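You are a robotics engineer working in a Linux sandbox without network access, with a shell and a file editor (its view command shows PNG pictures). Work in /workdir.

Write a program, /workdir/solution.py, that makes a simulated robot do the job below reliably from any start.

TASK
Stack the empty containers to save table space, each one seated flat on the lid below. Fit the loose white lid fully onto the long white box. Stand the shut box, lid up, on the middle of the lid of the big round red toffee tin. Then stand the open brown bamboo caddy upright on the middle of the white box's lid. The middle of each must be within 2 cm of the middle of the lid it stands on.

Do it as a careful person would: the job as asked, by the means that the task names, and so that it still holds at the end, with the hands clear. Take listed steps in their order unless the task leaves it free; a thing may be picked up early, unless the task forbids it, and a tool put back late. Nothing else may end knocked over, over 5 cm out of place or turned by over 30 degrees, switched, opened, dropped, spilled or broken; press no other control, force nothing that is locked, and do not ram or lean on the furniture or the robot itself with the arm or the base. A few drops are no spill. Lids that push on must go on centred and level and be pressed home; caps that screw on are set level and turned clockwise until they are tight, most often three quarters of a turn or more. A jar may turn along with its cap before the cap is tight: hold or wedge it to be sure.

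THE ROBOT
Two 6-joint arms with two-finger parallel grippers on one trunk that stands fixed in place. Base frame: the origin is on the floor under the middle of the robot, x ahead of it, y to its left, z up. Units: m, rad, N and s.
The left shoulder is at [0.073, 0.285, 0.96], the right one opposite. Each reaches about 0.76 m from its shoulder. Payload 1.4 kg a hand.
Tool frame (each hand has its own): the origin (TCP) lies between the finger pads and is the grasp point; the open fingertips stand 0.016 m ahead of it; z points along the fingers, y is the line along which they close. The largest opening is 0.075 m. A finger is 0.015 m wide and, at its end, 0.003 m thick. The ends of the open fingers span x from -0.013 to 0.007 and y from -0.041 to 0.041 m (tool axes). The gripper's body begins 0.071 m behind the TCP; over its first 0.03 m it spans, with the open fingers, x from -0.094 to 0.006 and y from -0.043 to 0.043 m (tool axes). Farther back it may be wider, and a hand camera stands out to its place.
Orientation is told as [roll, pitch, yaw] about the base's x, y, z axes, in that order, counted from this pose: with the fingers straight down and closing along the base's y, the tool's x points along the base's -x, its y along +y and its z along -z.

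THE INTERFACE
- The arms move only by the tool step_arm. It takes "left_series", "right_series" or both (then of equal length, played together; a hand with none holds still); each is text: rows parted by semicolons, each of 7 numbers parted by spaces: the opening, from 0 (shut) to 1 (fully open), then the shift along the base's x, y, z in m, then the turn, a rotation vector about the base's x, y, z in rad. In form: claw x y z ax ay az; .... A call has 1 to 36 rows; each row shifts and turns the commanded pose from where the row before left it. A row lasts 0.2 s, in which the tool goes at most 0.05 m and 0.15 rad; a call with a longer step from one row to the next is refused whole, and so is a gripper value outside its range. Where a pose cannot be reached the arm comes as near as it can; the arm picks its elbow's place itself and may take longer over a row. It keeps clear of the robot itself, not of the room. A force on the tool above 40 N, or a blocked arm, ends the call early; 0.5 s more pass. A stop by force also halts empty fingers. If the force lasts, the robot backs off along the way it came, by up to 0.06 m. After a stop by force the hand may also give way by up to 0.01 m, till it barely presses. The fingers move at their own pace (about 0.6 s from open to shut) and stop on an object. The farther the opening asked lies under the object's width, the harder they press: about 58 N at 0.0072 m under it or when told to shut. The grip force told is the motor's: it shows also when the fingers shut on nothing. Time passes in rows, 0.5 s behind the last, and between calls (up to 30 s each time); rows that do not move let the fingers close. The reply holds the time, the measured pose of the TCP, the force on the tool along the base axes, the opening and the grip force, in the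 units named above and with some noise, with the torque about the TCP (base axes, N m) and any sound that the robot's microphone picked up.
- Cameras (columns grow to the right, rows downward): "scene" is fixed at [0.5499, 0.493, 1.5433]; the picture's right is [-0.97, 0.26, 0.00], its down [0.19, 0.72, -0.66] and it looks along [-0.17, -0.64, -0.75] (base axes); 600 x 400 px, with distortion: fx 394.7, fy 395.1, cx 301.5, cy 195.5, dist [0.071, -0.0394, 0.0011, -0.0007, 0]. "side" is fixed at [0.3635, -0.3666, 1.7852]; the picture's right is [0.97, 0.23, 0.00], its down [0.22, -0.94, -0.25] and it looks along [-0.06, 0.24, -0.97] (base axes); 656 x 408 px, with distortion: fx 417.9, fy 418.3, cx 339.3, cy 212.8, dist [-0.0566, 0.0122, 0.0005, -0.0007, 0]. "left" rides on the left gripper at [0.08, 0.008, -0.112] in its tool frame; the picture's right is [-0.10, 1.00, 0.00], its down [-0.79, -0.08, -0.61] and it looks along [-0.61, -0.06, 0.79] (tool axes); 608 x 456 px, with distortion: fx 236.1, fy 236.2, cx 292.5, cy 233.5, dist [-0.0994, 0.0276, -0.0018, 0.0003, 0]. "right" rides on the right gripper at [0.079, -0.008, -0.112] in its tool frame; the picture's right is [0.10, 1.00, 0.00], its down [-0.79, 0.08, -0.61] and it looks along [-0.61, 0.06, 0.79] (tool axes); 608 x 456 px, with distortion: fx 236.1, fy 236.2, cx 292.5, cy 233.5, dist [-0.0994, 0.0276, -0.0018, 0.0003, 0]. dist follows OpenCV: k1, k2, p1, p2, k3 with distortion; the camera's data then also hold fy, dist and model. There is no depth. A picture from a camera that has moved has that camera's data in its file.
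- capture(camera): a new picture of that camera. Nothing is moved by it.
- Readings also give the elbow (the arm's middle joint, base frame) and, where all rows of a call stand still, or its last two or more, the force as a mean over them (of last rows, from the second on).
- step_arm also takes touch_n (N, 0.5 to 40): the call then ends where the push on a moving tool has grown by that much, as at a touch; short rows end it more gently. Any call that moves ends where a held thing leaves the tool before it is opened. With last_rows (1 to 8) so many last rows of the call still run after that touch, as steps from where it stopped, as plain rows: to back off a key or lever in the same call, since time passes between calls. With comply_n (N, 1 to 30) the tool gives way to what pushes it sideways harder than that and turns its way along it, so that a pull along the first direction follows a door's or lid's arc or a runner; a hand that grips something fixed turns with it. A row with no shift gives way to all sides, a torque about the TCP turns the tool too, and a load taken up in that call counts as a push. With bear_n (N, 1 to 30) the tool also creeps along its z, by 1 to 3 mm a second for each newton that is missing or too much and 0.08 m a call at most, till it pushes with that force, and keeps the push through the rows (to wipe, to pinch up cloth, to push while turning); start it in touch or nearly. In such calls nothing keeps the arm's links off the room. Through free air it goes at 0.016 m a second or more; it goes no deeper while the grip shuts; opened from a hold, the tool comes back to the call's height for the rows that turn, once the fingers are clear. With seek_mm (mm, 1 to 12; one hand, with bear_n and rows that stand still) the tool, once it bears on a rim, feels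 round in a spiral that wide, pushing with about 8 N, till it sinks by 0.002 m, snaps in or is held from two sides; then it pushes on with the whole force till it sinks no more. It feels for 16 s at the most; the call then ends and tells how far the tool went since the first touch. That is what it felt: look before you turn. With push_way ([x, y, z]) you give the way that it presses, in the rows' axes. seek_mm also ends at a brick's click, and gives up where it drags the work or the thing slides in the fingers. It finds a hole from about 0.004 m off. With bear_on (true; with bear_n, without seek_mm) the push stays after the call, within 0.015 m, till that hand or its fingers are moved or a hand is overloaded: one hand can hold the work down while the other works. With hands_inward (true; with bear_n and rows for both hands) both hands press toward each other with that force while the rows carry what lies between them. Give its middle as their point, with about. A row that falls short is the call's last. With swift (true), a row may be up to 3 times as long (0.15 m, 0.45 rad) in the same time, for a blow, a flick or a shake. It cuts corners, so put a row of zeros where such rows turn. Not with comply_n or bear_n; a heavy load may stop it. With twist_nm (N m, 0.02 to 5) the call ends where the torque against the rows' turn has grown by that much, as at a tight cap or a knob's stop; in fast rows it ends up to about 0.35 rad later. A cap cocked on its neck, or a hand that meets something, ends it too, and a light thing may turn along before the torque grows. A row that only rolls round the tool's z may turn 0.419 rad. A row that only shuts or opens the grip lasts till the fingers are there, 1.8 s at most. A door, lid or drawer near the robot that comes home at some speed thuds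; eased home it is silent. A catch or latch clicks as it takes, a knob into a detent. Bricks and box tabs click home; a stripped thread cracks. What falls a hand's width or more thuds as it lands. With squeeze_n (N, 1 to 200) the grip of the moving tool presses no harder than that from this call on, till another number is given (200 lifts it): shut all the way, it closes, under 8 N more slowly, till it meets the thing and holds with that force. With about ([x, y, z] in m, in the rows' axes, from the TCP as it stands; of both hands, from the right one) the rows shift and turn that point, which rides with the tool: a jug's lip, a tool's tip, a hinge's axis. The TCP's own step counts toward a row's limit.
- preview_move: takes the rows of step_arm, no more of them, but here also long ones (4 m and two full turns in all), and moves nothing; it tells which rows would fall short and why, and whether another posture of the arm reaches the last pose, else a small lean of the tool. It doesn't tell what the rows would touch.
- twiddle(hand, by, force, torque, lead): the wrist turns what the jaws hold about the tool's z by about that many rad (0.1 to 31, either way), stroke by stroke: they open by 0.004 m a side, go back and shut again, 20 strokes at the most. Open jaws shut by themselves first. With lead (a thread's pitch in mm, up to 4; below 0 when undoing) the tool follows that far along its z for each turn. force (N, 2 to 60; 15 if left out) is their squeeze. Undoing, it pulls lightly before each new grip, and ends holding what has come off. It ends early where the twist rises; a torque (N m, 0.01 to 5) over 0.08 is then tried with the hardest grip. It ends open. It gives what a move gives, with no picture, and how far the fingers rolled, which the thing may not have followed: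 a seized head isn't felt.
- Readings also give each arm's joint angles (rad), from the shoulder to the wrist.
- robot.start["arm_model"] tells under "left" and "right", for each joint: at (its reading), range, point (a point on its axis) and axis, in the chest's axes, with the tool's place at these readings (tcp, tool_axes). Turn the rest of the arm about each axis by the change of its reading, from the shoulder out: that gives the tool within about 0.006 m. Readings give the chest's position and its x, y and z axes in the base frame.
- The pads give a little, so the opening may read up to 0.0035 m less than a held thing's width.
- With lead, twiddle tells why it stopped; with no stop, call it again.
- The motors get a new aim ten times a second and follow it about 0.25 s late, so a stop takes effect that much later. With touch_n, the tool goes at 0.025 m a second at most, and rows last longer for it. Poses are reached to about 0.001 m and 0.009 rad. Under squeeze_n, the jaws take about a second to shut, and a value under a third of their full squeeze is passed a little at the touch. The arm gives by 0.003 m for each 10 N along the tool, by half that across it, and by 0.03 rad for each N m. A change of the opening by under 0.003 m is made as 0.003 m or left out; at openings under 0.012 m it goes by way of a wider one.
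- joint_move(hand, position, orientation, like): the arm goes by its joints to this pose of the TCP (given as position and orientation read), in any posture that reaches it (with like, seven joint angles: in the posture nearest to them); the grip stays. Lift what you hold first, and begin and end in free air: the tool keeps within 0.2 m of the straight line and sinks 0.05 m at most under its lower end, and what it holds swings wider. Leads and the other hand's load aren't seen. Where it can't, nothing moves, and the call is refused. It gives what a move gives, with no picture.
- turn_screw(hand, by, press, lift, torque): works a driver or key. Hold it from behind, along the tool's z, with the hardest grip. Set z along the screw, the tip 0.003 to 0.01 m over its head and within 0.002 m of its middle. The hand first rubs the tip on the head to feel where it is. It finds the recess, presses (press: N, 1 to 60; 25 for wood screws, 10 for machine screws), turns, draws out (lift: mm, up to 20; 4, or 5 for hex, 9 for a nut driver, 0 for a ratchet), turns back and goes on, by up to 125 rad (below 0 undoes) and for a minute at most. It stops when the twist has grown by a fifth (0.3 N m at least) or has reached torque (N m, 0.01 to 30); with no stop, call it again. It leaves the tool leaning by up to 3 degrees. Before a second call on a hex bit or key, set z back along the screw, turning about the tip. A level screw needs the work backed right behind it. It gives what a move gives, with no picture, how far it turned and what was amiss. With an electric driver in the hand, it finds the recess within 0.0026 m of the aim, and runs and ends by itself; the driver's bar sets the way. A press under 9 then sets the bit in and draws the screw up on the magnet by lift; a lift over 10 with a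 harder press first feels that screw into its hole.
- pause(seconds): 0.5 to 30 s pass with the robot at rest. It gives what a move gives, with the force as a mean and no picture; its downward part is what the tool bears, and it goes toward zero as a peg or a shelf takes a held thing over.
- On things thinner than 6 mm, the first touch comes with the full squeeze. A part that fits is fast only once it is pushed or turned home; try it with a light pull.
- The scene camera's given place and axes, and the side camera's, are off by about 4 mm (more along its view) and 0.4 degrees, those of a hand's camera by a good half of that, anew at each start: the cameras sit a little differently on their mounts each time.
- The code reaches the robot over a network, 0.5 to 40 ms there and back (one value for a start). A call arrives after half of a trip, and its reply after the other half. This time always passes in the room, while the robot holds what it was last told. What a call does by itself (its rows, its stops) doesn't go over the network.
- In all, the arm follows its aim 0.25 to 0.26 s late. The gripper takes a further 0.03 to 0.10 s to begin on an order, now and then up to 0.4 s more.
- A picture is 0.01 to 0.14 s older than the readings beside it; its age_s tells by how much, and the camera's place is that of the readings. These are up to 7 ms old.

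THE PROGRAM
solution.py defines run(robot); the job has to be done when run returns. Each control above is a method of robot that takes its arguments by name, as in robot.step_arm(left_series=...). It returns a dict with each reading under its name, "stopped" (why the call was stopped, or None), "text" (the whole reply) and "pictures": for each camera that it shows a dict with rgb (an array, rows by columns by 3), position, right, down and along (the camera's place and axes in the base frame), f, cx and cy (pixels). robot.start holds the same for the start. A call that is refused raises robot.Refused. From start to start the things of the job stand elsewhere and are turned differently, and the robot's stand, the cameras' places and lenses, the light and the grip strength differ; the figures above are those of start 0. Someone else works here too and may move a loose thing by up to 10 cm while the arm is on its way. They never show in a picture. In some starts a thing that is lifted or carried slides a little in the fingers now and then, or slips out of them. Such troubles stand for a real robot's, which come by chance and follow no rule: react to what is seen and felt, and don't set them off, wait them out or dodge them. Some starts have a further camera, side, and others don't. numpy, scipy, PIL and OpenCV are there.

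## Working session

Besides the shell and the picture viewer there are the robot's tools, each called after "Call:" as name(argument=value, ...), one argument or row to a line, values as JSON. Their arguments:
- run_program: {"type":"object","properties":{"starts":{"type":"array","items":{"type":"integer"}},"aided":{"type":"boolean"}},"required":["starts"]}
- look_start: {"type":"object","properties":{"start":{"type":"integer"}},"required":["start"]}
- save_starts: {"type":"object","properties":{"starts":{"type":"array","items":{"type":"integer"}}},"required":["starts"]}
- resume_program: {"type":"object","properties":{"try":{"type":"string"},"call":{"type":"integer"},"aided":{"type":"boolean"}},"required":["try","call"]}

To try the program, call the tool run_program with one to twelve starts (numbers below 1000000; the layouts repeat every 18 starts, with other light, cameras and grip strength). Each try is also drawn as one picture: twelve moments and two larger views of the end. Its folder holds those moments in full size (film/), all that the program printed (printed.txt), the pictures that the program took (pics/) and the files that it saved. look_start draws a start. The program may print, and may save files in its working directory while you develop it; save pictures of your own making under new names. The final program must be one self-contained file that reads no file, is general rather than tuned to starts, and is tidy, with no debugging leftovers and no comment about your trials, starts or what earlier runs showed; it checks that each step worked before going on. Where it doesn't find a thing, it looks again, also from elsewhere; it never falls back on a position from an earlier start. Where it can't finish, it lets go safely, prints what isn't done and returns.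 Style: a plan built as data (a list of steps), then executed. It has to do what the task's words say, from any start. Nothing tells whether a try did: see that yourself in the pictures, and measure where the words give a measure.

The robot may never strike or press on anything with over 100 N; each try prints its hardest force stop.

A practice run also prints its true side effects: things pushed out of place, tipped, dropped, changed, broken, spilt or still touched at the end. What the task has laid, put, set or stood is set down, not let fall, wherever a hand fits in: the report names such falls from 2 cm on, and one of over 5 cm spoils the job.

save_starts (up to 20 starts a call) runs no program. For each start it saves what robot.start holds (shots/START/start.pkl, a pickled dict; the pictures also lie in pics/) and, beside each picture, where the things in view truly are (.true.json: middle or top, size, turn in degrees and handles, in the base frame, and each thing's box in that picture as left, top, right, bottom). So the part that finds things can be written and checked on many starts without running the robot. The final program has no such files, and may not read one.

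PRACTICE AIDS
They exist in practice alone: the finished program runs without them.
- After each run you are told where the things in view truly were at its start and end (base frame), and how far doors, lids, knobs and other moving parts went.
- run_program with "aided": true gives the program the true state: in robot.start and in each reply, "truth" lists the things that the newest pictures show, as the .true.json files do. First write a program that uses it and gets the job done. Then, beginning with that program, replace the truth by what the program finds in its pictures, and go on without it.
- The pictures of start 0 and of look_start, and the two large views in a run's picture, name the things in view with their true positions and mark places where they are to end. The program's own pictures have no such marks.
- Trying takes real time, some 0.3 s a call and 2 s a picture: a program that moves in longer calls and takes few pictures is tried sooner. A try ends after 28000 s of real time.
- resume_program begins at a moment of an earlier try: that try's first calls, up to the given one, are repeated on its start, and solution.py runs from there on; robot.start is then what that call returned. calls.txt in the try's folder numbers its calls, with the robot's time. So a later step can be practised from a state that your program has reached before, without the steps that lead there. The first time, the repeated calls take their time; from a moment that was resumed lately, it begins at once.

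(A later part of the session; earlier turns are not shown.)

View /workdir/view/a.png

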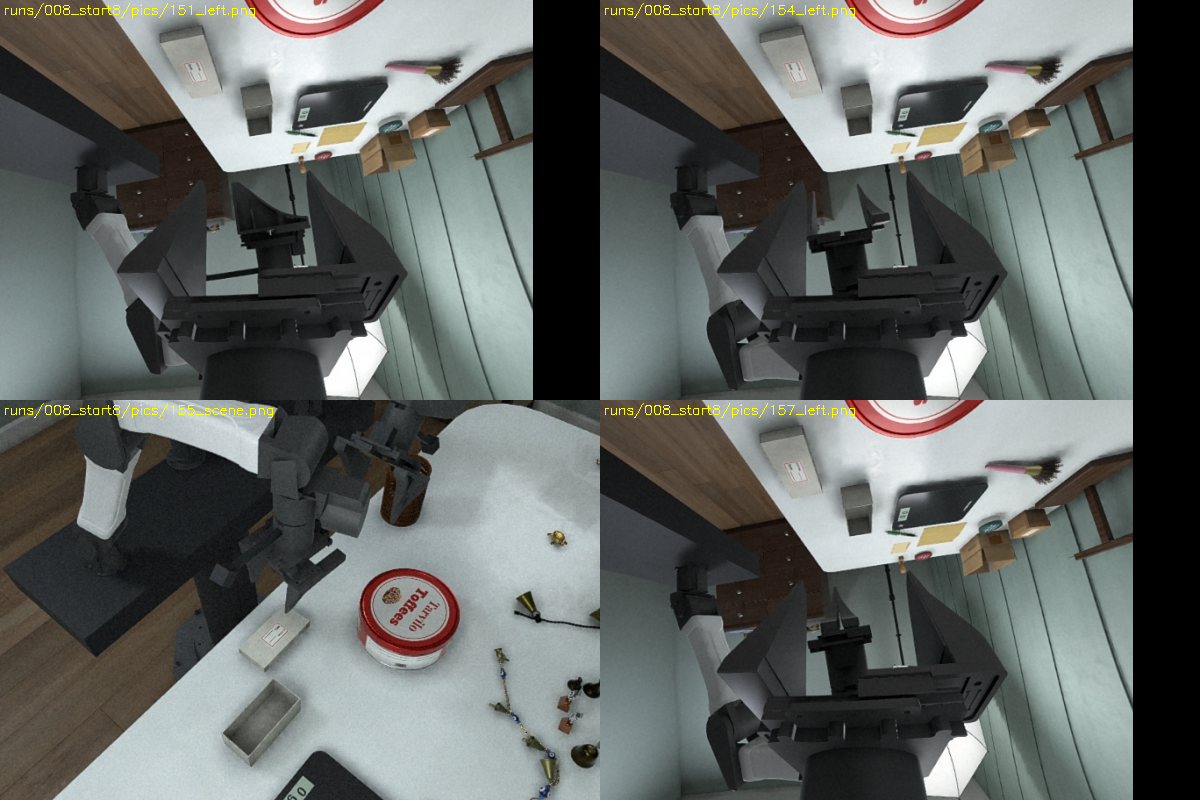

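View /workdir/runs/008_start0/film.png

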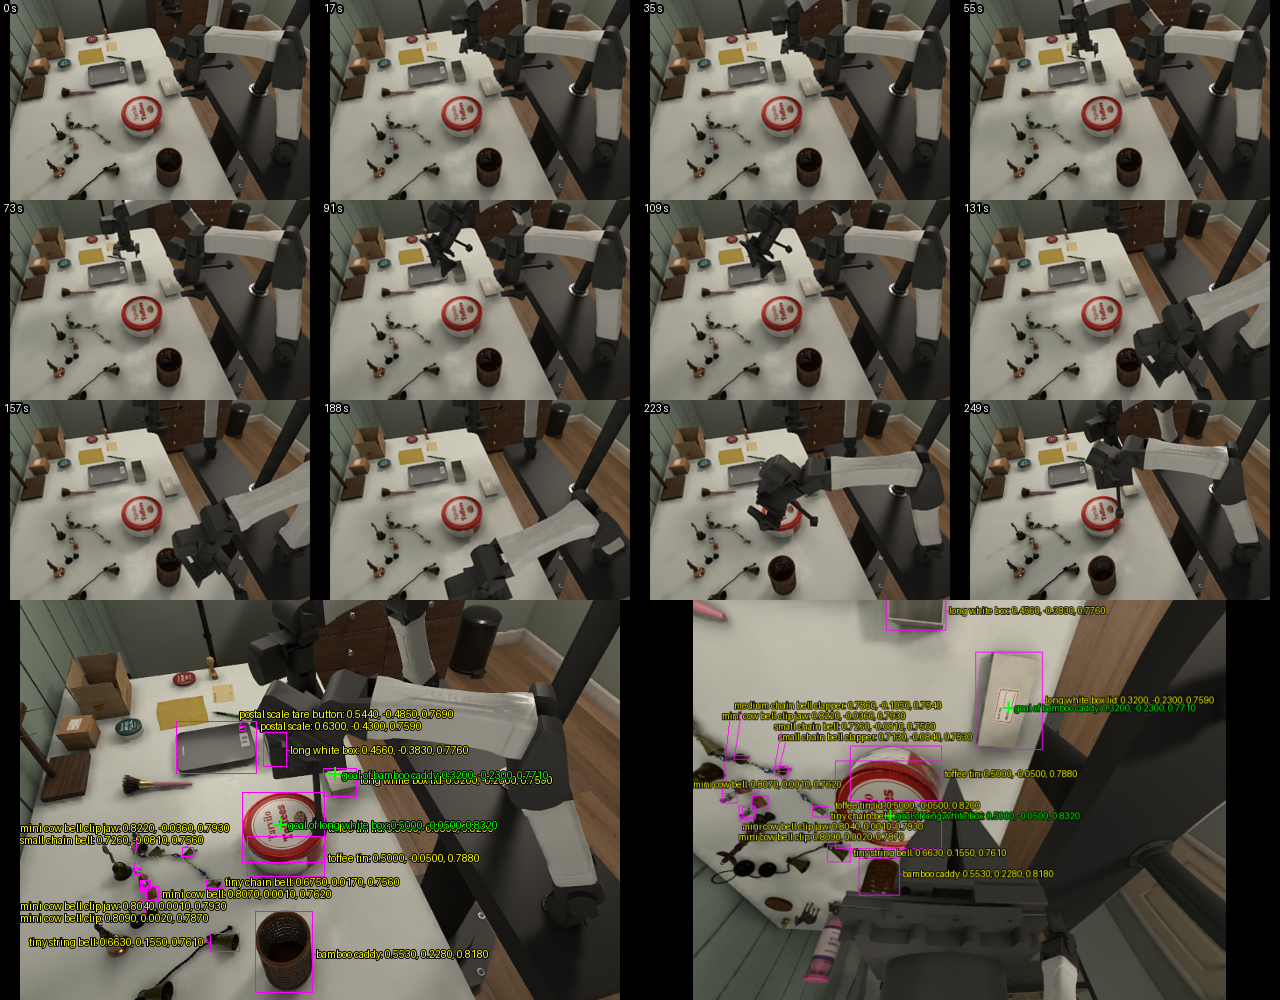

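```bash
cd /workdir; mkdir -p src; cat > src/motion.py <<'E'
import numpy as np
from scipy.spatial.transform import Rotation

TABLE = 0.75
UP = np.array([0.0, 0.0, 1.0])
FINGERS_DOWN = np.diag([-1.0, 1.0, -1.0])
SIDE = {"left": 1.0, "right": -1.0}
OPENING = 0.075
UPPER_ARM, FOREARM, FOREARM_BEND, WRIST, HAND, HAND_OFFSET = 0.264, 0.2522, 0.2402, 0.074, 0.1663, 0.044
JOINT_PLAY = np.array([0.0035, 0.012, 0.005, 0.007, 0.0065, 0.006])


def turn(axis, degrees):
    return Rotation.from_euler(axis, degrees, degrees=True).as_matrix()


def rotvec(R):
    return Rotation.from_matrix(R).as_rotvec()


def rotmat(w):
    return Rotation.from_rotvec(w).as_matrix()


def pose(p, R):
    T = np.eye(4)
    T[:3, :3], T[:3, 3] = R, p
    return T


def shifted(T, d):
    return pose(T[:3, 3] + d, T[:3, :3])


def raised(T, dz):
    return shifted(T, dz * UP)


def apply(T, points):
    return np.asarray(points) @ T[:3, :3].T + T[:3, 3]


def tool_axes(yaw, lean=0.0):
    return turn("z", yaw) @ turn("y", -lean) @ FINGERS_DOWN


def between(A, B, n):
    w = rotvec(B[:3, :3] @ A[:3, :3].T)
    return [pose(A[:3, 3] + t * (B[:3, 3] - A[:3, 3]), rotmat(t * w) @ A[:3, :3]) for t in n]


def arm_base(hand):
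    return np.array([0.06, 0.3 * SIDE[hand], 0.96])


def inverse_kinematics(hand, T):
    R = T[:3, :3]
    wrist = T[:3, 3] - HAND * R[:, 2] - HAND_OFFSET * R[:, 0] - arm_base(hand)
    swing = np.arctan2(wrist[1], wrist[0])
    out, across = np.array([np.cos(swing), np.sin(swing), 0.0]), np.array([-np.sin(swing), np.cos(swing), 0.0])
    pitch = np.arctan2(-R[2, 2], R[:, 2] @ out)
    r, h = wrist @ out - 0.02 - WRIST * np.cos(pitch), wrist[2] + WRIST * np.sin(pitch)
    span = np.hypot(r, h)
    d = np.clip(span, 0.05, UPPER_ARM + FOREARM - 1e-6)
    shoulder = np.arctan2(r, h) - np.arccos((UPPER_ARM ** 2 + d * d - FOREARM ** 2) / (2 * UPPER_ARM * d))
    elbow = np.arccos((d * d - UPPER_ARM ** 2 - FOREARM ** 2) / (2 * UPPER_ARM * FOREARM)) + FOREARM_BEND
    unrolled = -np.sin(pitch) * out - np.cos(pitch) * UP
    roll = np.arctan2(R[:, 0] @ np.cross(R[:, 2], unrolled), R[:, 0] @ unrolled)
    sideways = np.arcsin(np.clip(R[:, 2] @ across, -1, 1))
    return np.array([swing, shoulder, elbow, pitch + np.pi / 2 - shoulder - elbow, sideways, roll]), span


def forward_kinematics(hand, q):
    swing, shoulder, elbow, flex, sideways, roll = q
    pitch, fore = shoulder + elbow + flex - np.pi / 2, shoulder + elbow - FOREARM_BEND
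    r = 0.02 + UPPER_ARM * np.sin(shoulder) + FOREARM * np.sin(fore) + WRIST * np.cos(pitch)
    h = UPPER_ARM * np.cos(shoulder) + FOREARM * np.cos(fore) - WRIST * np.sin(pitch)
    R = (Rotation.from_euler("ZY", [swing, pitch]) * Rotation.from_euler("ZX", [sideways, roll])).as_matrix() @ turn("y", 90)
    wrist = arm_base(hand) + [r * np.cos(swing), r * np.sin(swing), h]
    return pose(wrist + HAND * R[:, 2] + HAND_OFFSET * R[:, 0], R)


def reach_margin(hand, T):
    q, span = inverse_kinematics(hand, T)
    return min(10 * (UPPER_ARM + FOREARM - span), 10 * (span - 0.22), 1.536 - abs(q[3]), 1.536 - abs(q[4]), 2.059 - abs(q[5]))


class Arm:
    def __init__(self, robot, hand):
        self.robot, self.hand = robot, hand
        self.lead = np.zeros(6)
        self.claw = 1.0
        self.heard = ""
        self.read(robot.start)

    def read(self, reply):
        R = Rotation.from_euler("xyz", reply[self.hand + "_orientation"]).as_matrix() @ FINGERS_DOWN
        self.pose = pose(reply[self.hand + "_position"], R)
        self.gap = reply[self.hand + "_finger_gap"]
        self.force = np.array(reply.get(self.hand + "_mean force", reply[self.hand + "_ft_force"]))
        self.stopped = reply["stopped"]
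        self.heard += " ".join(line for line in reply["text"].split("\n") if line.startswith("heard"))
        self.reply = reply

    def play(self, steps, **options):
        for i in range(0, len(steps), 36):
            rows = "; ".join(" ".join("%.5f" % v for v in (self.claw, *s)) for s in steps[i:i + 36])
            self.read(self.robot.step_arm(**{self.hand + "_series": rows}, **options))
            if self.stopped:
                self.lead[:] = 0
                return False
        return True

    def follow(self, joints):
        previous = inverse_kinematics(self.hand, self.pose)[0]
        aim, steps = forward_kinematics(self.hand, previous + self.lead), []
        for q in joints:
            self.lead = np.clip(self.lead + 4 * (q - previous), -JOINT_PLAY, JOINT_PLAY)
            new = forward_kinematics(self.hand, q + self.lead)
            step = np.r_[new[:3, 3] - aim[:3, 3], rotvec(new[:3, :3] @ aim[:3, :3].T)]
            parts = int(max(np.linalg.norm(step[:3]) / 0.048, np.linalg.norm(step[3:]) / 0.145)) + 1
            steps += [step / parts] * parts
            previous, aim = q, new
        done = self.play(steps)
        if done:
            self.lead = np.clip(self.lead + previous - inverse_kinematics(self.hand, self.pose)[0], -JOINT_PLAY, JOINT_PLAY)
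        return done

    def timing(self, goal, pace):
        d, w = goal[:3, 3] - self.pose[:3, 3], rotvec(goal[:3, :3] @ self.pose[:3, :3].T)
        n = int(max(np.linalg.norm(d), 0.2 * np.linalg.norm(w)) / pace) + 1
        t = np.arange(1, n + 1) / n
        return t - 0.6 * np.sin(2 * np.pi * t) / (2 * np.pi) if pace > 0.006 else t

    def glide(self, goal, pace=0.004):
        return self.follow([inverse_kinematics(self.hand, T)[0] for T in between(self.pose, goal, self.timing(goal, pace))])

    def swing(self, goal, pace=0.025):
        a, b = (inverse_kinematics(self.hand, T)[0] for T in (self.pose, goal))
        return self.follow([a + t * (b - a) for t in self.timing(goal, pace)])

    def shift(self, d, pace=0.003):
        n = int(np.linalg.norm(d) / pace - 1e-6) + 1
        return self.play([np.r_[np.asarray(d) / n, 0, 0, 0]] * n)

    def grip(self, gap, **options):
        self.claw = gap / OPENING
        return self.play([np.zeros(6)] * 3, **options)
E
cat > src/aided.py <<'E'

import pickle
np.set_printoptions(precision=4,suppress=True,linewidth=200)
LID,BOX,TIN,CAD='long white box lid','long white box','toffee tin lid','bamboo caddy'
PARK={'left':pose([0.30,0.30,1.02],tool_axes(-45,15)),'right':pose([0.30,-0.30,1.02],tool_axes(45,15))}
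class Job:
    def __init__(s,robot):
        s.r=robot; s.arm={h:Arm(robot,h) for h in SIDE}; s.th={}; s.log=[]; s.cams=list(robot.start['pictures'])
        s.note(robot.start)
    def note(s,rep):
        for t in rep.get('truth') or []:
            o=s.th.get(t['name'])
            s.th[t['name']]=t
    def look(s,tag,*cams):
        for c in cams:
            if c not in s.cams: continue
            rep=s.r.capture(camera=c); s.note(rep)
            s.log.append(dict(tag=tag,cam=c,pic=rep['pictures'][c],truth={t['name']:t for t in rep['truth']},all=dict(s.th),tool={h:a.pose for h,a in s.arm.items()},gap={h:a.gap for h,a in s.arm.items()}))
        print('LOOK %-12s'%tag,' | '.join('%s %s %d %d'%(k,s.th[n]['centre'],s.th[n]['yaw'],s.th[n]['tilt']) for k,n in (('lid',LID),('box',BOX),('tin',TIN),('cad',CAD))))
    def c(s,n): return np.array(s.th[n]['centre'])
    def fine(s,a,T,n=1,pace=0.004,tag=''):
        for i in range(n):
            a.glide(T,pace); e=a.pose[:3,3]-T[:3,3]; w=rotvec(a.pose[:3,:3]@T[:3,:3].T)
            print('  %-6s t %.1f z %.4f'%(tag,a.reply['clock'],a.pose[2,3]),'err',np.round(e*1e3,1),np.round(w*1e3),'gap',a.gap,a.heard,a.stopped or '')
            if np.abs(e).max()<0.0012: break
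    def lower(s,a,T,most):
        stalls=0
        while a.pose[2,3]>T[2,3]-most and stalls<2:
            z=a.pose[2,3]; a.glide(raised(T,z-0.003-T[2,3]),0.002)
            stalls=stalls+1 if z-a.pose[2,3]<0.0012 else 0
            print('    lower %.4f'%a.pose[2,3],a.force,a.heard)
        return stalls==2
    def over(s,a,name,gripf,hs,tag):
        for k in range(3):
            c=s.c(name); T=gripf()
            for h in hs:
                (a.swing if h==hs[0] and k==0 else lambda T:a.glide(T,0.012))(raised(T,h)); s.look('%s%d'%(tag,h*1000),a.hand)
                if np.linalg.norm(s.c(name)-c)>0.005: print('MOVED',name,c,s.c(name),'hand',a.pose[:3,3]); break
            else: return gripf()
            if a.pose[2,3]<T[2,3]+hs[0]: a.glide(raised(a.pose,T[2,3]+hs[0]-a.pose[2,3]),0.02)
    def run(s):
        L,R=s.arm['left'],s.arm['right']
        L.swing(PARK['left']); R.swing(PARK['right']); s.look('survey',*s.cams)
        for k in range(3):
            if s.lid(R): break
        for k in range(3):
            if s.box(R): break
        R.swing(PARK['right']); s.look('boxed',*s.cams)
        for k in range(3):
            if s.caddy(): break
        s.look('end',*s.cams)
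    def held(s,a,tag):
        s.look(tag,a.hand); print('    gap',a.gap,a.heard,a.stopped); return a.gap>0.001
    def lid(s,a):
        T=s.over(a,LID,lambda:pose(np.r_[s.c(LID)[:2],0.769],tool_axes(s.th[LID]['yaw']%180)),(0.14,0.05),'lid')
        for h in (0.03,0.012,0): s.fine(a,raised(T,h),2 if h>0.02 else 1)
        a.grip(0,squeeze_n=20); s.look('lidgrip','right')
        a.glide(raised(a.pose,0.02),0.004); s.look('lidup20','right')
        a.glide(raised(a.pose,0.055),0.01)
        if not s.held(a,'lidheld'): a.grip(OPENING); return False
        def lidpose(au,av,du,dv,dep):
            Rl=Rb@turn('y',-au)@turn('x',-av)
            corner=box+Rb@np.array([-0.065-du*1e-3,0.031+dv*1e-3,0.026-dep*1e-3])
            return pose(corner-Rl@np.array([-0.0655,0.0315,-0.009]),Rl)@np.linalg.inv(H)
        for k in range(3):
            H=np.linalg.inv(a.pose)@pose(s.c(LID),turn('z',-1.0)@a.pose[:3,:3]@FINGERS_DOWN)
            box=s.c(BOX); Rb=turn('z',s.th[BOX]['yaw']%180)
            a.glide(shifted(lidpose(0,0,0,0,-40),Rb@[0,0.075,0]),0.015); s.look('beside','right','left','scene')
            box=s.c(BOX); Rb=turn('z',s.th[BOX]['yaw']%180)
            a.glide(lidpose(7,14,4,4,-15),0.012); 
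            if not s.held(a,'hover'): a.grip(OPENING); return False
            if np.linalg.norm(s.c(BOX)-box)<0.004: break
            print('MOVED box')
        s.fine(a,lidpose(7,14,4,4,-5),2); s.fine(a,lidpose(7,14,4,4,6),2); s.look('hook','right')
        for p in ((7,14,-2,-2,6),(3.5,14,-3,-2.5,6),(0,14,-4,-3,6),(0,9,-4,-4,5),(0,5,-4,-5,5),(0,0,-4,-6,6)):
            s.fine(a,lidpose(*p),tag='hook')
        s.look('level','right')
        s.lower(a,lidpose(0,0,-4,-6,16),0.006); s.look('seated','right')
        a.shift([0,0,0.003]); a.grip(OPENING); s.fine(a,raised(a.pose,0.015),tag='up');s.fine(a,raised(a.pose,0.06),pace=0.01,tag='up'); s.look('lidon','right')
        if 'snap' not in a.heard:
            a.grip(0); T=pose(np.r_[s.c(LID)[:2],0.821],a.pose[:3,:3]); s.fine(a,raised(T,0.012),pace=0.008); s.lower(a,T,0.01)
            n=0
            while 'snap' not in a.heard and n<16 and a.force[2]<30:
                a.shift([0,0,-0.005]); n+=1; print('   press',a.pose[:3,3],a.force,a.heard,a.stopped)
            a.shift([0,0,0.005*n+0.004],0.01); a.glide(raised(a.pose,0.06),0.01); a.grip(OPENING); s.look('pressed','right')
        return True
    def best(s,hand,options):
        return max(options,key=lambda o:min(0.25,*[reach_margin(hand,T) for T in o[1]])-o[0])
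    def box(s,a):
        tin=s.c(TIN); az=np.degrees(np.arctan2(*(tin-arm_base(a.hand))[1::-1]))
        _,Ts,lean,yaw=s.best(a.hand,[(lean*0.004+abs(d)*0.001,[pose(np.r_[tin[:2],z],tool_axes(az+d,lean)) for z in (0.855,0.92)],lean,az+d) for lean in range(15,46,5) for d in range(-40,41,10)])
        print('box plan',lean,yaw,[reach_margin(a.hand,T) for T in Ts])
        T=s.over(a,BOX,lambda:pose(np.r_[s.c(BOX)[:2],0.778],tool_axes(s.th[BOX]['yaw']%180,lean)),(0.13,0.07),'box')
        for h in (0.052,0.03,0.012,0): s.fine(a,raised(T,h),2 if h>0.05 else 1)
        a.grip(0,squeeze_n=20); s.look('boxgrip',a.hand)
        a.glide(raised(a.pose,0.02),0.004); s.look('boxup20',a.hand)
        if a.gap>0.01: a.glide(raised(a.pose,0.085),0.01)
        if not s.held(a,'boxheld'): a.grip(OPENING); a.glide(raised(a.pose,0.06),0.01); return False
        for k in range(3):
            tin=s.c(TIN); G=pose(np.r_[tin[:2],0.778+0.079],tool_axes(yaw,lean))
            a.glide(raised(G,0.026),0.012); s.look('overtin',a.hand,'left','scene','side')
            if np.linalg.norm(s.c(TIN)-tin)<0.004: break
            print('MOVED tin')
        if a.gap<0.01: a.grip(OPENING); a.glide(raised(a.pose,0.06),0.01); return False
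        s.fine(a,raised(G,0.008)); s.lower(a,G,0.015); s.look('ontin',a.hand)
        a.shift([0,0,0.003]); a.grip(OPENING); s.fine(a,raised(a.pose,0.02),tag='up'); a.glide(raised(a.pose,0.05),0.01); s.look('boxleft',a.hand)
        return True
    def caddy(s):
        def gripT(c,z,yaw,lean,side):
            R=tool_axes(yaw,lean); return pose(np.r_[c[:2],z]+side*0.0445*R[:,1],R)
        top=s.c(LID); cad=s.c(CAD); opts=[]
        for hand in ('left',):
            for lean in range(15,61,5):
                for side in (1,-1):
                    def sc(c,zs):
                        az=np.degrees(np.arctan2(*(c-arm_base(hand))[1::-1]))
                        return max((min(0.25,*[reach_margin(hand,gripT(c,z,az+d,lean,side)) for z in zs])-abs(d)*0.0005,az+d) for d in range(-60,61,10))
                    p,q=sc(cad,(0.875,1.04)),sc(top,(1.005,1.05))
                    opts.append((min(p[0],q[0])-lean*0.006,hand,lean,side,p,q))
        _,hand,lean,side,p,q=max(opts); print('caddy plan',hand,lean,side,p,q); a=s.arm[hand]
        a.grip(0.04)
        T=s.over(a,CAD,lambda:gripT(s.c(CAD),0.874,p[1],lean,side),(0.12,0.05),'cad')
        for h in (0.02,0): s.fine(a,raised(T,h))
        s.look('cadin',hand,'right')
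        a.grip(0,squeeze_n=25); s.look('cadgrip',hand,'right')
        a.glide(raised(a.pose,0.02),0.004); s.look('cadup20',hand,'right')
        if a.gap>0.001: a.glide(raised(a.pose,0.14),0.012)
        s.look('cadheld','right','scene')
        if not s.held(a,'cadheld'): a.grip(0.04); a.glide(raised(a.pose,0.06),0.01); return False
        top=s.c(LID); G=gripT(top,0.874+0.133,q[1],lean,side)
        a.glide(raised(G,0.025),0.012); s.look('overbox',*s.cams)
        G=shifted(G,np.r_[(s.c(LID)-s.c(CAD))[:2],0])
        s.fine(a,raised(G,0.008)); s.lower(a,G,0.02); s.look('onbox','right')
        a.shift([0,0,0.003]); a.grip(0.035); s.look('released','right')
        a.glide(shifted(a.pose,0.045*UP-0.02*a.pose[:3,:3]@[0,0,1]),0.005); a.glide(shifted(a.pose,-0.1*a.pose[:3,:3]@[0,0,1]-0.05*UP),0.015); s.look('cadleft',hand)
        a.swing(PARK[hand])
        return True
def run(robot):
    j=Job(robot)
    try: j.run()
    finally:
        for l in j.log: l['pic']={k:v for k,v in l['pic'].items()}
        pickle.dump(j.log,open('log.pkl','wb'))
E
cat src/motion.py src/aided.py > solution.py; python3 -c "exec(open('solution.py').read()); print([reach_margin(h,PARK[h]) for h in PARK])"
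```

```text
[np.float64(0.21633203238523868), np.float64(0.21633203238523868)]
```

Call:
run_program(
  starts=[1],
  aided=true,
)

```text
start 1: the program ran to its end; ended at 136 s after 132 calls; force stops 0; side effects: none; picture: runs/009_start1/film.png
truly, at the start (base frame, m): long white box middle [0.503, -0.249, 0.776], turned -90.0 degrees; toffee tin lid middle [0.55, 0.0, 0.82], turned -90.0 degrees; bamboo caddy middle [0.512, 0.248, 0.818], turned 90.0 degrees; long white box lid middle [0.37, -0.18, 0.759], turned -90.0 degrees; toffee tin middle [0.55, 0.0, 0.788], turned -90.0 degrees; postal scale tare button middle [0.594, -0.435, 0.769], slid to -0.0 (shut 0.0, open 0.002); postal scale middle [0.68, -0.38, 0.759], turned -90.0 degrees
truly, at the end (base frame, m): long white box middle [0.549, -0.001, 0.855], turned -147.0 degrees; toffee tin lid middle [0.55, 0.0, 0.82], turned -90.0 degrees; bamboo caddy middle [0.556, 0.004, 0.951], turned 86.0 degrees; long white box lid middle [0.549, -0.001, 0.874], turned -147.0 degrees; postal scale tare button middle [0.594, -0.435, 0.769], slid to -0.0 (shut 0.0, open 0.002)
truly, parts that move: postal scale tare button slides from 0 (shut) to 2 (open) mm: -0 at the start, -0 to -0 on the way, -0 at the end; small chain bell clapper turns from -26 (shut) to 26 (open) degrees: 0 at the start, 0 to 0 on the way, 0 at the end; small chain bell turns from 0 (shut) to 360 (open) degrees: -0.2 at the start, -0.2 to -0.2 on the way, -0.2 at the end; tiny chain bell turns from 0 (shut) to 360 (open) degrees: 0 at the start, 0 to 0 on the way, 0 at the end; medium chain bell clapper turns from -25 (shut) to 25 (open) degrees: 0 at the start, 0 to 0 on the way, 0 at the end; medium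 chain bell turns from 0 (shut) to 360 (open) degrees: -1.3 at the start, -1.3 to -1.3 on the way, -1.3 at the end; large chain bell turns from 0 (shut) to 360 (open) degrees: 0.3 at the start, 0.3 to 0.3 on the way, 0.3 at the end; tiny string bell turns from 0 (shut) to 360 (open) degrees: 0.1 at the start, 0.1 to 0.1 on the way, 0.1 at the end
.552, -0.003, 0.874] -149 0 | box [0.552, -0.003, 0.855] -149 0 | tin [0.55, 0.0, 0.82] -90 0 | cad [0.512, 0.248, 0.818] 90 0
LOOK boxed        lid [0.552, -0.003, 0.874] -149 0 | box [0.552, -0.003, 0.855] -149 0 | tin [0.55, 0.0, 0.82] -90 0 | cad [0.512, 0.248, 0.818] 90 0
caddy plan left 50 1 (0.25, np.float64(-6.562698508937466)) (0.25, np.float64(-31.626990605875946))
LOOK cad120       lid [0.552, -0.003, 0.874] -149 0 | box [0.552, -0.003, 0.855] -149 0 | tin [0.55, 0.0, 0.82] -90 0 | cad [0.512, 0.248, 0.818] 90 0
LOOK cad50        lid [0.552, -0.003, 0.874] -149 0 | box [0.552, -0.003, 0.855] -149 0 | tin [0.55, 0.0, 0.82] -90 0 | cad [0.512, 0.248, 0.818] 90 0
         t 107.6 z 0.8917 err [ 0.6 -0.5 -2.3] [-2. 11.  1.] gap 0.04  
         t 109.2 z 0.8704 err [-0.2  0.8 -3.6] [ 0.  1. -0.] gap 0.04  
LOOK cadin        lid [0.552, -0.003, 0.874] -149 0 | box [0.552, -0.003, 0.855] -149 0 | tin [0.55, 0.0, 0.82] -90 0 | cad [0.512, 0.248, 0.818] 90 0
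LOOK cadgrip      lid [0.552, -0.003, 0.874] -149 0 | box [0.552, -0.003, 0.855] -149 0 | tin [0.55, 0.0, 0.82] -90 0 | cad [0.505, 0.254, 0.818] 83 0
LOOK cadup20      lid [0.552, -0.003, 0.874] -149 0 | box [0.552, -0.003, 0.855] -149 0 | tin [0.55, 0.0, 0.82] -90 0 | cad [0.512, 0.25, 0.827] 91 11
LOOK cadheld      lid [0.552, -0.003, 0.874] -149 0 | box [0.552, -0.003, 0.855] -149 0 | tin [0.55, 0.0, 0.82] -90 0 | cad [0.512, 0.25, 0.967] 91 11
LOOK cadheld      lid [0.552, -0.003, 0.874] -149 0 | box [0.552, -0.003, 0.855] -149 0 | tin [0.55, 0.0, 0.82] -90 0 | cad [0.512, 0.25, 0.967] 91 11
    gap 0.0063  None
LOOK overbox      lid [0.552, -0.003, 0.874] -149 0 | box [0.552, -0.003, 0.855] -149 0 | tin [0.55, 0.0, 0.82] -90 0 | cad [0.567, -0.005, 0.976] 66 18
         t 123.4 z 1.0164 err [1.3 1.4 1.4] [ 5. -3.  4.] gap 0.0056  
    lower 1.0160 [ 6.3 -2.9  2.6] 
    lower 1.0156 [ 5.8 -1.8  3.9] 
LOOK onbox        lid [0.553, -0.004, 0.874] -149 0 | box [0.553, -0.004, 0.855] -149 0 | tin [0.55, 0.0, 0.82] -90 0 | cad [0.554, -0.004, 0.962] 67 19
LOOK released     lid [0.549, -0.001, 0.874] -147 0 | box [0.549, -0.001, 0.855] -147 0 | tin [0.55, 0.0, 0.82] -90 0 | cad [0.557, 0.003, 0.951] 86 0
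LOOK cadleft      lid [0.549, -0.001, 0.874] -147 0 | box [0.549, -0.001, 0.855] -147 0 | tin [0.55, 0.0, 0.82] -90 0 | cad [0.556, 0.004, 0.951] 86 0
LOOK end          lid [0.549, -0.001, 0.874] -147 0 | box [0.549, -0.001, 0.855] -147 0 | tin [0.55, 0.0, 0.82] -90 0 | cad [0.556, 0.004, 0.951] 86 0
```

```bash
cd /workdir; d=$(ls -d runs/* | tail -1); ls $d; cat $d/printed.txt | cut -c1-190
```

```text
calls.txt
film
film.png
log.pkl
pics
printed.txt
solution.py
LOOK survey       lid [0.37, -0.18, 0.759] -90 0 | box [0.503, -0.249, 0.776] -90 0 | tin [0.55, 0.0, 0.82] -90 0 | cad [0.512, 0.248, 0.818] 90 0
LOOK lid140       lid [0.37, -0.18, 0.759] -90 0 | box [0.503, -0.249, 0.776] -90 0 | tin [0.55, 0.0, 0.82] -90 0 | cad [0.512, 0.248, 0.818] 90 0
LOOK lid50        lid [0.37, -0.18, 0.759] -90 0 | box [0.503, -0.249, 0.776] -90 0 | tin [0.55, 0.0, 0.82] -90 0 | cad [0.512, 0.248, 0.818] 90 0
         t 11.6 z 0.7968 err [ 0.1 -0.9 -2.2] [ 2. -2. -2.] gap 0.075  
         t 13.1 z 0.7981 err [-0.9 -1.  -0.9] [-3.  4. -2.] gap 0.075  
         t 14.6 z 0.7777 err [-0.3  0.2 -3.3] [-2.  2.  1.] gap 0.075  
         t 15.7 z 0.7671 err [-0.2 -0.7 -1.9] [-2.  5. -2.] gap 0.075  
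LOOK lidgrip      lid [0.369, -0.18, 0.759] -90 0 | box [0.503, -0.249, 0.776] -90 0 | tin [0.55, 0.0, 0.82] -90 0 | cad [0.512, 0.248, 0.818] 90 0
LOOK lidup20      lid [0.367, -0.181, 0.778] -90 1 | box [0.503, -0.249, 0.776] -90 0 | tin [0.55, 0.0, 0.82] -90 0 | cad [0.512, 0.248, 0.818] 90 0
LOOK lidheld      lid [0.365, -0.182, 0.833] -90 1 | box [0.503, -0.249, 0.776] -90 0 | tin [0.55, 0.0, 0.82] -90 0 | cad [0.512, 0.248, 0.818] 90 0
    gap 0.0653  None
LOOK beside       lid [0.427, -0.247, 0.851] -89 1 | box [0.503, -0.249, 0.776] -90 0 | tin [0.55, 0.0, 0.82] -90 0 | cad [0.512, 0.248, 0.818] 90 0
LOOK hover        lid [0.494, -0.252, 0.84] -89 15 | box [0.503, -0.249, 0.776] -90 0 | tin [0.55, 0.0, 0.82] -90 0 | cad [0.512, 0.248, 0.818] 90 0
    gap 0.0653  None
         t 27.0 z 0.8392 err [ 0.4 -0.9 -0.8] [ 0.  5. -2.] gap 0.0653  
         t 28.1 z 0.8271 err [-1.1 -0.4 -1.9] [ 1.  7. -2.] gap 0.0657  
         t 28.9 z 0.8257 err [-1.4 -0.6 -3.3] [-4.  0. -1.] gap 0.0663  
LOOK hook         lid [0.493, -0.253, 0.816] -89 16 | box [0.503, -0.249, 0.776] -90 0 | tin [0.55, 0.0, 0.82] -90 0 | cad [0.512, 0.248, 0.818] 90 0
  hook   t 30.0 z 0.8258 err [-2.8 -1.3 -3.2] [-1.  2.  3.] gap 0.0663  
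  hook   t 31.3 z 0.8250 err [ 0.7 -0.4 -0.1] [ 0.  4. -0.] gap 0.0663  
  hook   t 32.7 z 0.8218 err [1.8 1.1 0.6] [ 3. -5. -2.] gap 0.0663  
  hook   t 34.2 z 0.8212 err [-0.2  1.4  1.6] [ 3. -3.  2.] gap 0.0663  
  hook   t 35.5 z 0.8164 err [ 0.3  1.4 -1.1] [-0.  3. -0.] gap 0.0663  
  hook   t 37.0 z 0.8134 err [ 0.5  0.7 -0.2] [ 0.  2. -0.] gap 0.0663  
LOOK level        lid [0.509, -0.24, 0.805] -89 1 | box [0.509, -0.24, 0.776] -89 0 | tin [0.55, 0.0, 0.82] -90 0 | cad [0.512, 0.248, 0.818] 90 0
    lower 0.8048 [2.  1.3 0. ] 
    lower 0.8038 [-2.3  0.3  2.9] 
    lower 0.8033 [-10.4  -2.1   4.3] 
LOOK seated       lid [0.509, -0.243, 0.796] -90 0 | box [0.509, -0.243, 0.776] -90 0 | tin [0.55, 0.0, 0.82] -90 0 | cad [0.512, 0.248, 0.818] 90 0
  up     t 44.1 z 0.8132 err [-0.2 -0.4 -4.1] [-0.  8. -2.] gap 0.075  
  up     t 45.9 z 0.8748 err [2.3 0.4 1.6] [ 2. -4.  0.] gap 0.075  
LOOK lidon        lid [0.509, -0.243, 0.796] -90 0 | box [0.509, -0.243, 0.776] -90 0 | tin [0.55, 0.0, 0.82] -90 0 | cad [0.512, 0.248, 0.818] 90 0
         t 53.1 z 0.8345 err [ 2.7 -0.1  1.5] [ 2. -6. -0.] gap 0.0008  
    lower 0.8301 [ 1.8 -0.1  1.7] 
    lower 0.8246 [4.6 0.2 1.3] 
    lower 0.8212 [-9.7 -2.9  1.5] 
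    lower 0.8209 [-0.2 -0.7  3.9] 
    lower 0.8210 [0.9 0.  5.1] 
   press [ 0.5094 -0.2424  0.8195] [-1.7 -0.3  5.7] heard: snap None
LOOK pressed      lid [0.511, -0.243, 0.795] -90 0 | box [0.511, -0.243, 0.776] -90 0 | tin [0.55, 0.0, 0.82] -90 0 | cad [0.512, 0.248, 0.818] 90 0
box plan 35 31.476839349583983 [np.float64(0.4855137332471582), np.float64(0.2820349800561972)]
LOOK box130       lid [0.511, -0.243, 0.795] -90 0 | box [0.511, -0.243, 0.776] -90 0 | tin [0.55, 0.0, 0.82] -90 0 | cad [0.512, 0.248, 0.818] 90 0
LOOK box70        lid [0.511, -0.243, 0.795] -90 0 | box [0.511, -0.243, 0.776] -90 0 | tin [0.55, 0.0, 0.82] -90 0 | cad [0.512, 0.248, 0.818] 90 0
         t 68.1 z 0.8273 err [-3.   0.6 -2.7] [-2. 16.  2.] gap 0.075 heard: snap 
         t 69.0 z 0.8292 err [ 0.8 -0.9 -0.8] [-2.  1. -3.] gap 0.075 heard: snap 
         t 70.7 z 0.8106 err [2.2 1.5 2.6] [  0. -11.   6.] gap 0.075 heard: snap 
         t 72.4 z 0.7886 err [ 0.3 -0.8 -1.4] [ 0. -2. -3.] gap 0.075 heard: snap 
         t 73.5 z 0.7749 err [-0.6  1.1 -3.1] [ 0. -2. -1.] gap 0.075 heard: snap 
LOOK boxgrip      lid [0.509, -0.242, 0.795] -90 0 | box [0.509, -0.242, 0.776] -90 0 | tin [0.55, 0.0, 0.82] -90 0 | cad [0.512, 0.248, 0.818] 90 0
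LOOK boxup20      lid [0.509, -0.242, 0.813] -90 0 | box [0.509, -0.242, 0.795] -90 0 | tin [0.55, 0.0, 0.82] -90 0 | cad [0.512, 0.248, 0.818] 90 0
LOOK boxheld      lid [0.506, -0.242, 0.9] -90 0 | box [0.506, -0.242, 0.882] -90 0 | tin [0.55, 0.0, 0.82] -90 0 | cad [0.512, 0.248, 0.818] 90 0
    gap 0.065 heard: snap None
LOOK overtin      lid [0.552, -0.009, 0.901] -149 3 | box [0.551, -0.01, 0.882] -149 3 | tin [0.55, 0.0, 0.82] -90 0 | cad [0.512, 0.248, 0.818] 90 0
         t 86.2 z 0.8653 err [-0.5  2.7  0.3] [-4. 11. -5.] gap 0.065 heard: snap 
    lower 0.8595 [-5.3 -2.1 -1.8] heard: snap
    lower 0.8590 [8.2 5.1 3. ] heard: snap
    lower 0.8586 [-10.8  -6.1   1.2] heard: snap
LOOK ontin        lid [0.552, -0.002, 0.876] -149 2 | box [0.552, -0.003, 0.857] -149 2 | tin [0.55, 0.0, 0.82] -90 0 | cad [0.512, 0.248, 0.818] 90 0
  up     t 93.8 z 0.8676 err [-4.8 -4.3 -9.5] [-23.  26.   0.] gap 0.0748 heard: snap 
LOOK boxleft      lid [0.552, -0.003, 0.874] -149 0 | box [0.552, -0.003, 0.855] -149 0 | tin [0.55, 0.0, 0.82] -90 0 | cad [0.512, 0.248, 0.818] 90 0
LOOK boxed        lid [0.552, -0.003, 0.874] -149 0 | box [0.552, -0.003, 0.855] -149 0 | tin [0.55, 0.0, 0.82] -90 0 | cad [0.512, 0.248, 0.818] 90 0
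caddy plan left 50 1 (0.25, np.float64(-6.562698508937466)) (0.25, np.float64(-31.626990605875946))
LOOK cad120       lid [0.552, -0.003, 0.874] -149 0 | box [0.552, -0.003, 0.855] -149 0 | tin [0.55, 0.0, 0.82] -90 0 | cad [0.512, 0.248, 0.818] 90 0
LOOK cad50        lid [0.552, -0.003, 0.874] -149 0 | box [0.552, -0.003, 0.855] -149 0 | tin [0.55, 0.0, 0.82] -90 0 | cad [0.512, 0.248, 0.818] 90 0
         t 107.6 z 0.8917 err [ 0.6 -0.5 -2.3] [-2. 11.  1.] gap 0.04  
         t 109.2 z 0.8704 err [-0.2  0.8 -3.6] [ 0.  1. -0.] gap 0.04  
LOOK cadin        lid [0.552, -0.003, 0.874] -149 0 | box [0.552, -0.003, 0.855] -149 0 | tin [0.55, 0.0, 0.82] -90 0 | cad [0.512, 0.248, 0.818] 90 0
LOOK cadgrip      lid [0.552, -0.003, 0.874] -149 0 | box [0.552, -0.003, 0.855] -149 0 | tin [0.55, 0.0, 0.82] -90 0 | cad [0.505, 0.254, 0.818] 83 0
LOOK cadup20      lid [0.552, -0.003, 0.874] -149 0 | box [0.552, -0.003, 0.855] -149 0 | tin [0.55, 0.0, 0.82] -90 0 | cad [0.512, 0.25, 0.827] 91 11
LOOK cadheld      lid [0.552, -0.003, 0.874] -149 0 | box [0.552, -0.003, 0.855] -149 0 | tin [0.55, 0.0, 0.82] -90 0 | cad [0.512, 0.25, 0.967] 91 11
LOOK cadheld      lid [0.552, -0.003, 0.874] -149 0 | box [0.552, -0.003, 0.855] -149 0 | tin [0.55, 0.0, 0.82] -90 0 | cad [0.512, 0.25, 0.967] 91 11
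    gap 0.0063  None
LOOK overbox      lid [0.552, -0.003, 0.874] -149 0 | box [0.552, -0.003, 0.855] -149 0 | tin [0.55, 0.0, 0.82] -90 0 | cad [0.567, -0.005, 0.976] 66 18
         t 123.4 z 1.0164 err [1.3 1.4 1.4] [ 5. -3.  4.] gap 0.0056  
    lower 1.0160 [ 6.3 -2.9  2.6] 
    lower 1.0156 [ 5.8 -1.8  3.9] 
LOOK onbox        lid [0.553, -0.004, 0.874] -149 0 | box [0.553, -0.004, 0.855] -149 0 | tin [0.55, 0.0, 0.82] -90 0 | cad [0.554, -0.004, 0.962] 67 19
LOOK released     lid [0.549, -0.001, 0.874] -147 0 | box [0.549, -0.001, 0.855] -147 0 | tin [0.55, 0.0, 0.82] -90 0 | cad [0.557, 0.003, 0.951] 86 0
LOOK cadleft      lid [0.549, -0.001, 0.874] -147 0 | box [0.549, -0.001, 0.855] -147 0 | tin [0.55, 0.0, 0.82] -90 0 | cad [0.556, 0.004, 0.951] 86 0
LOOK end          lid [0.549, -0.001, 0.874] -147 0 | box [0.549, -0.001, 0.855] -147 0 | tin [0.55, 0.0, 0.82] -90 0 | cad [0.556, 0.004, 0.951] 86 0
```

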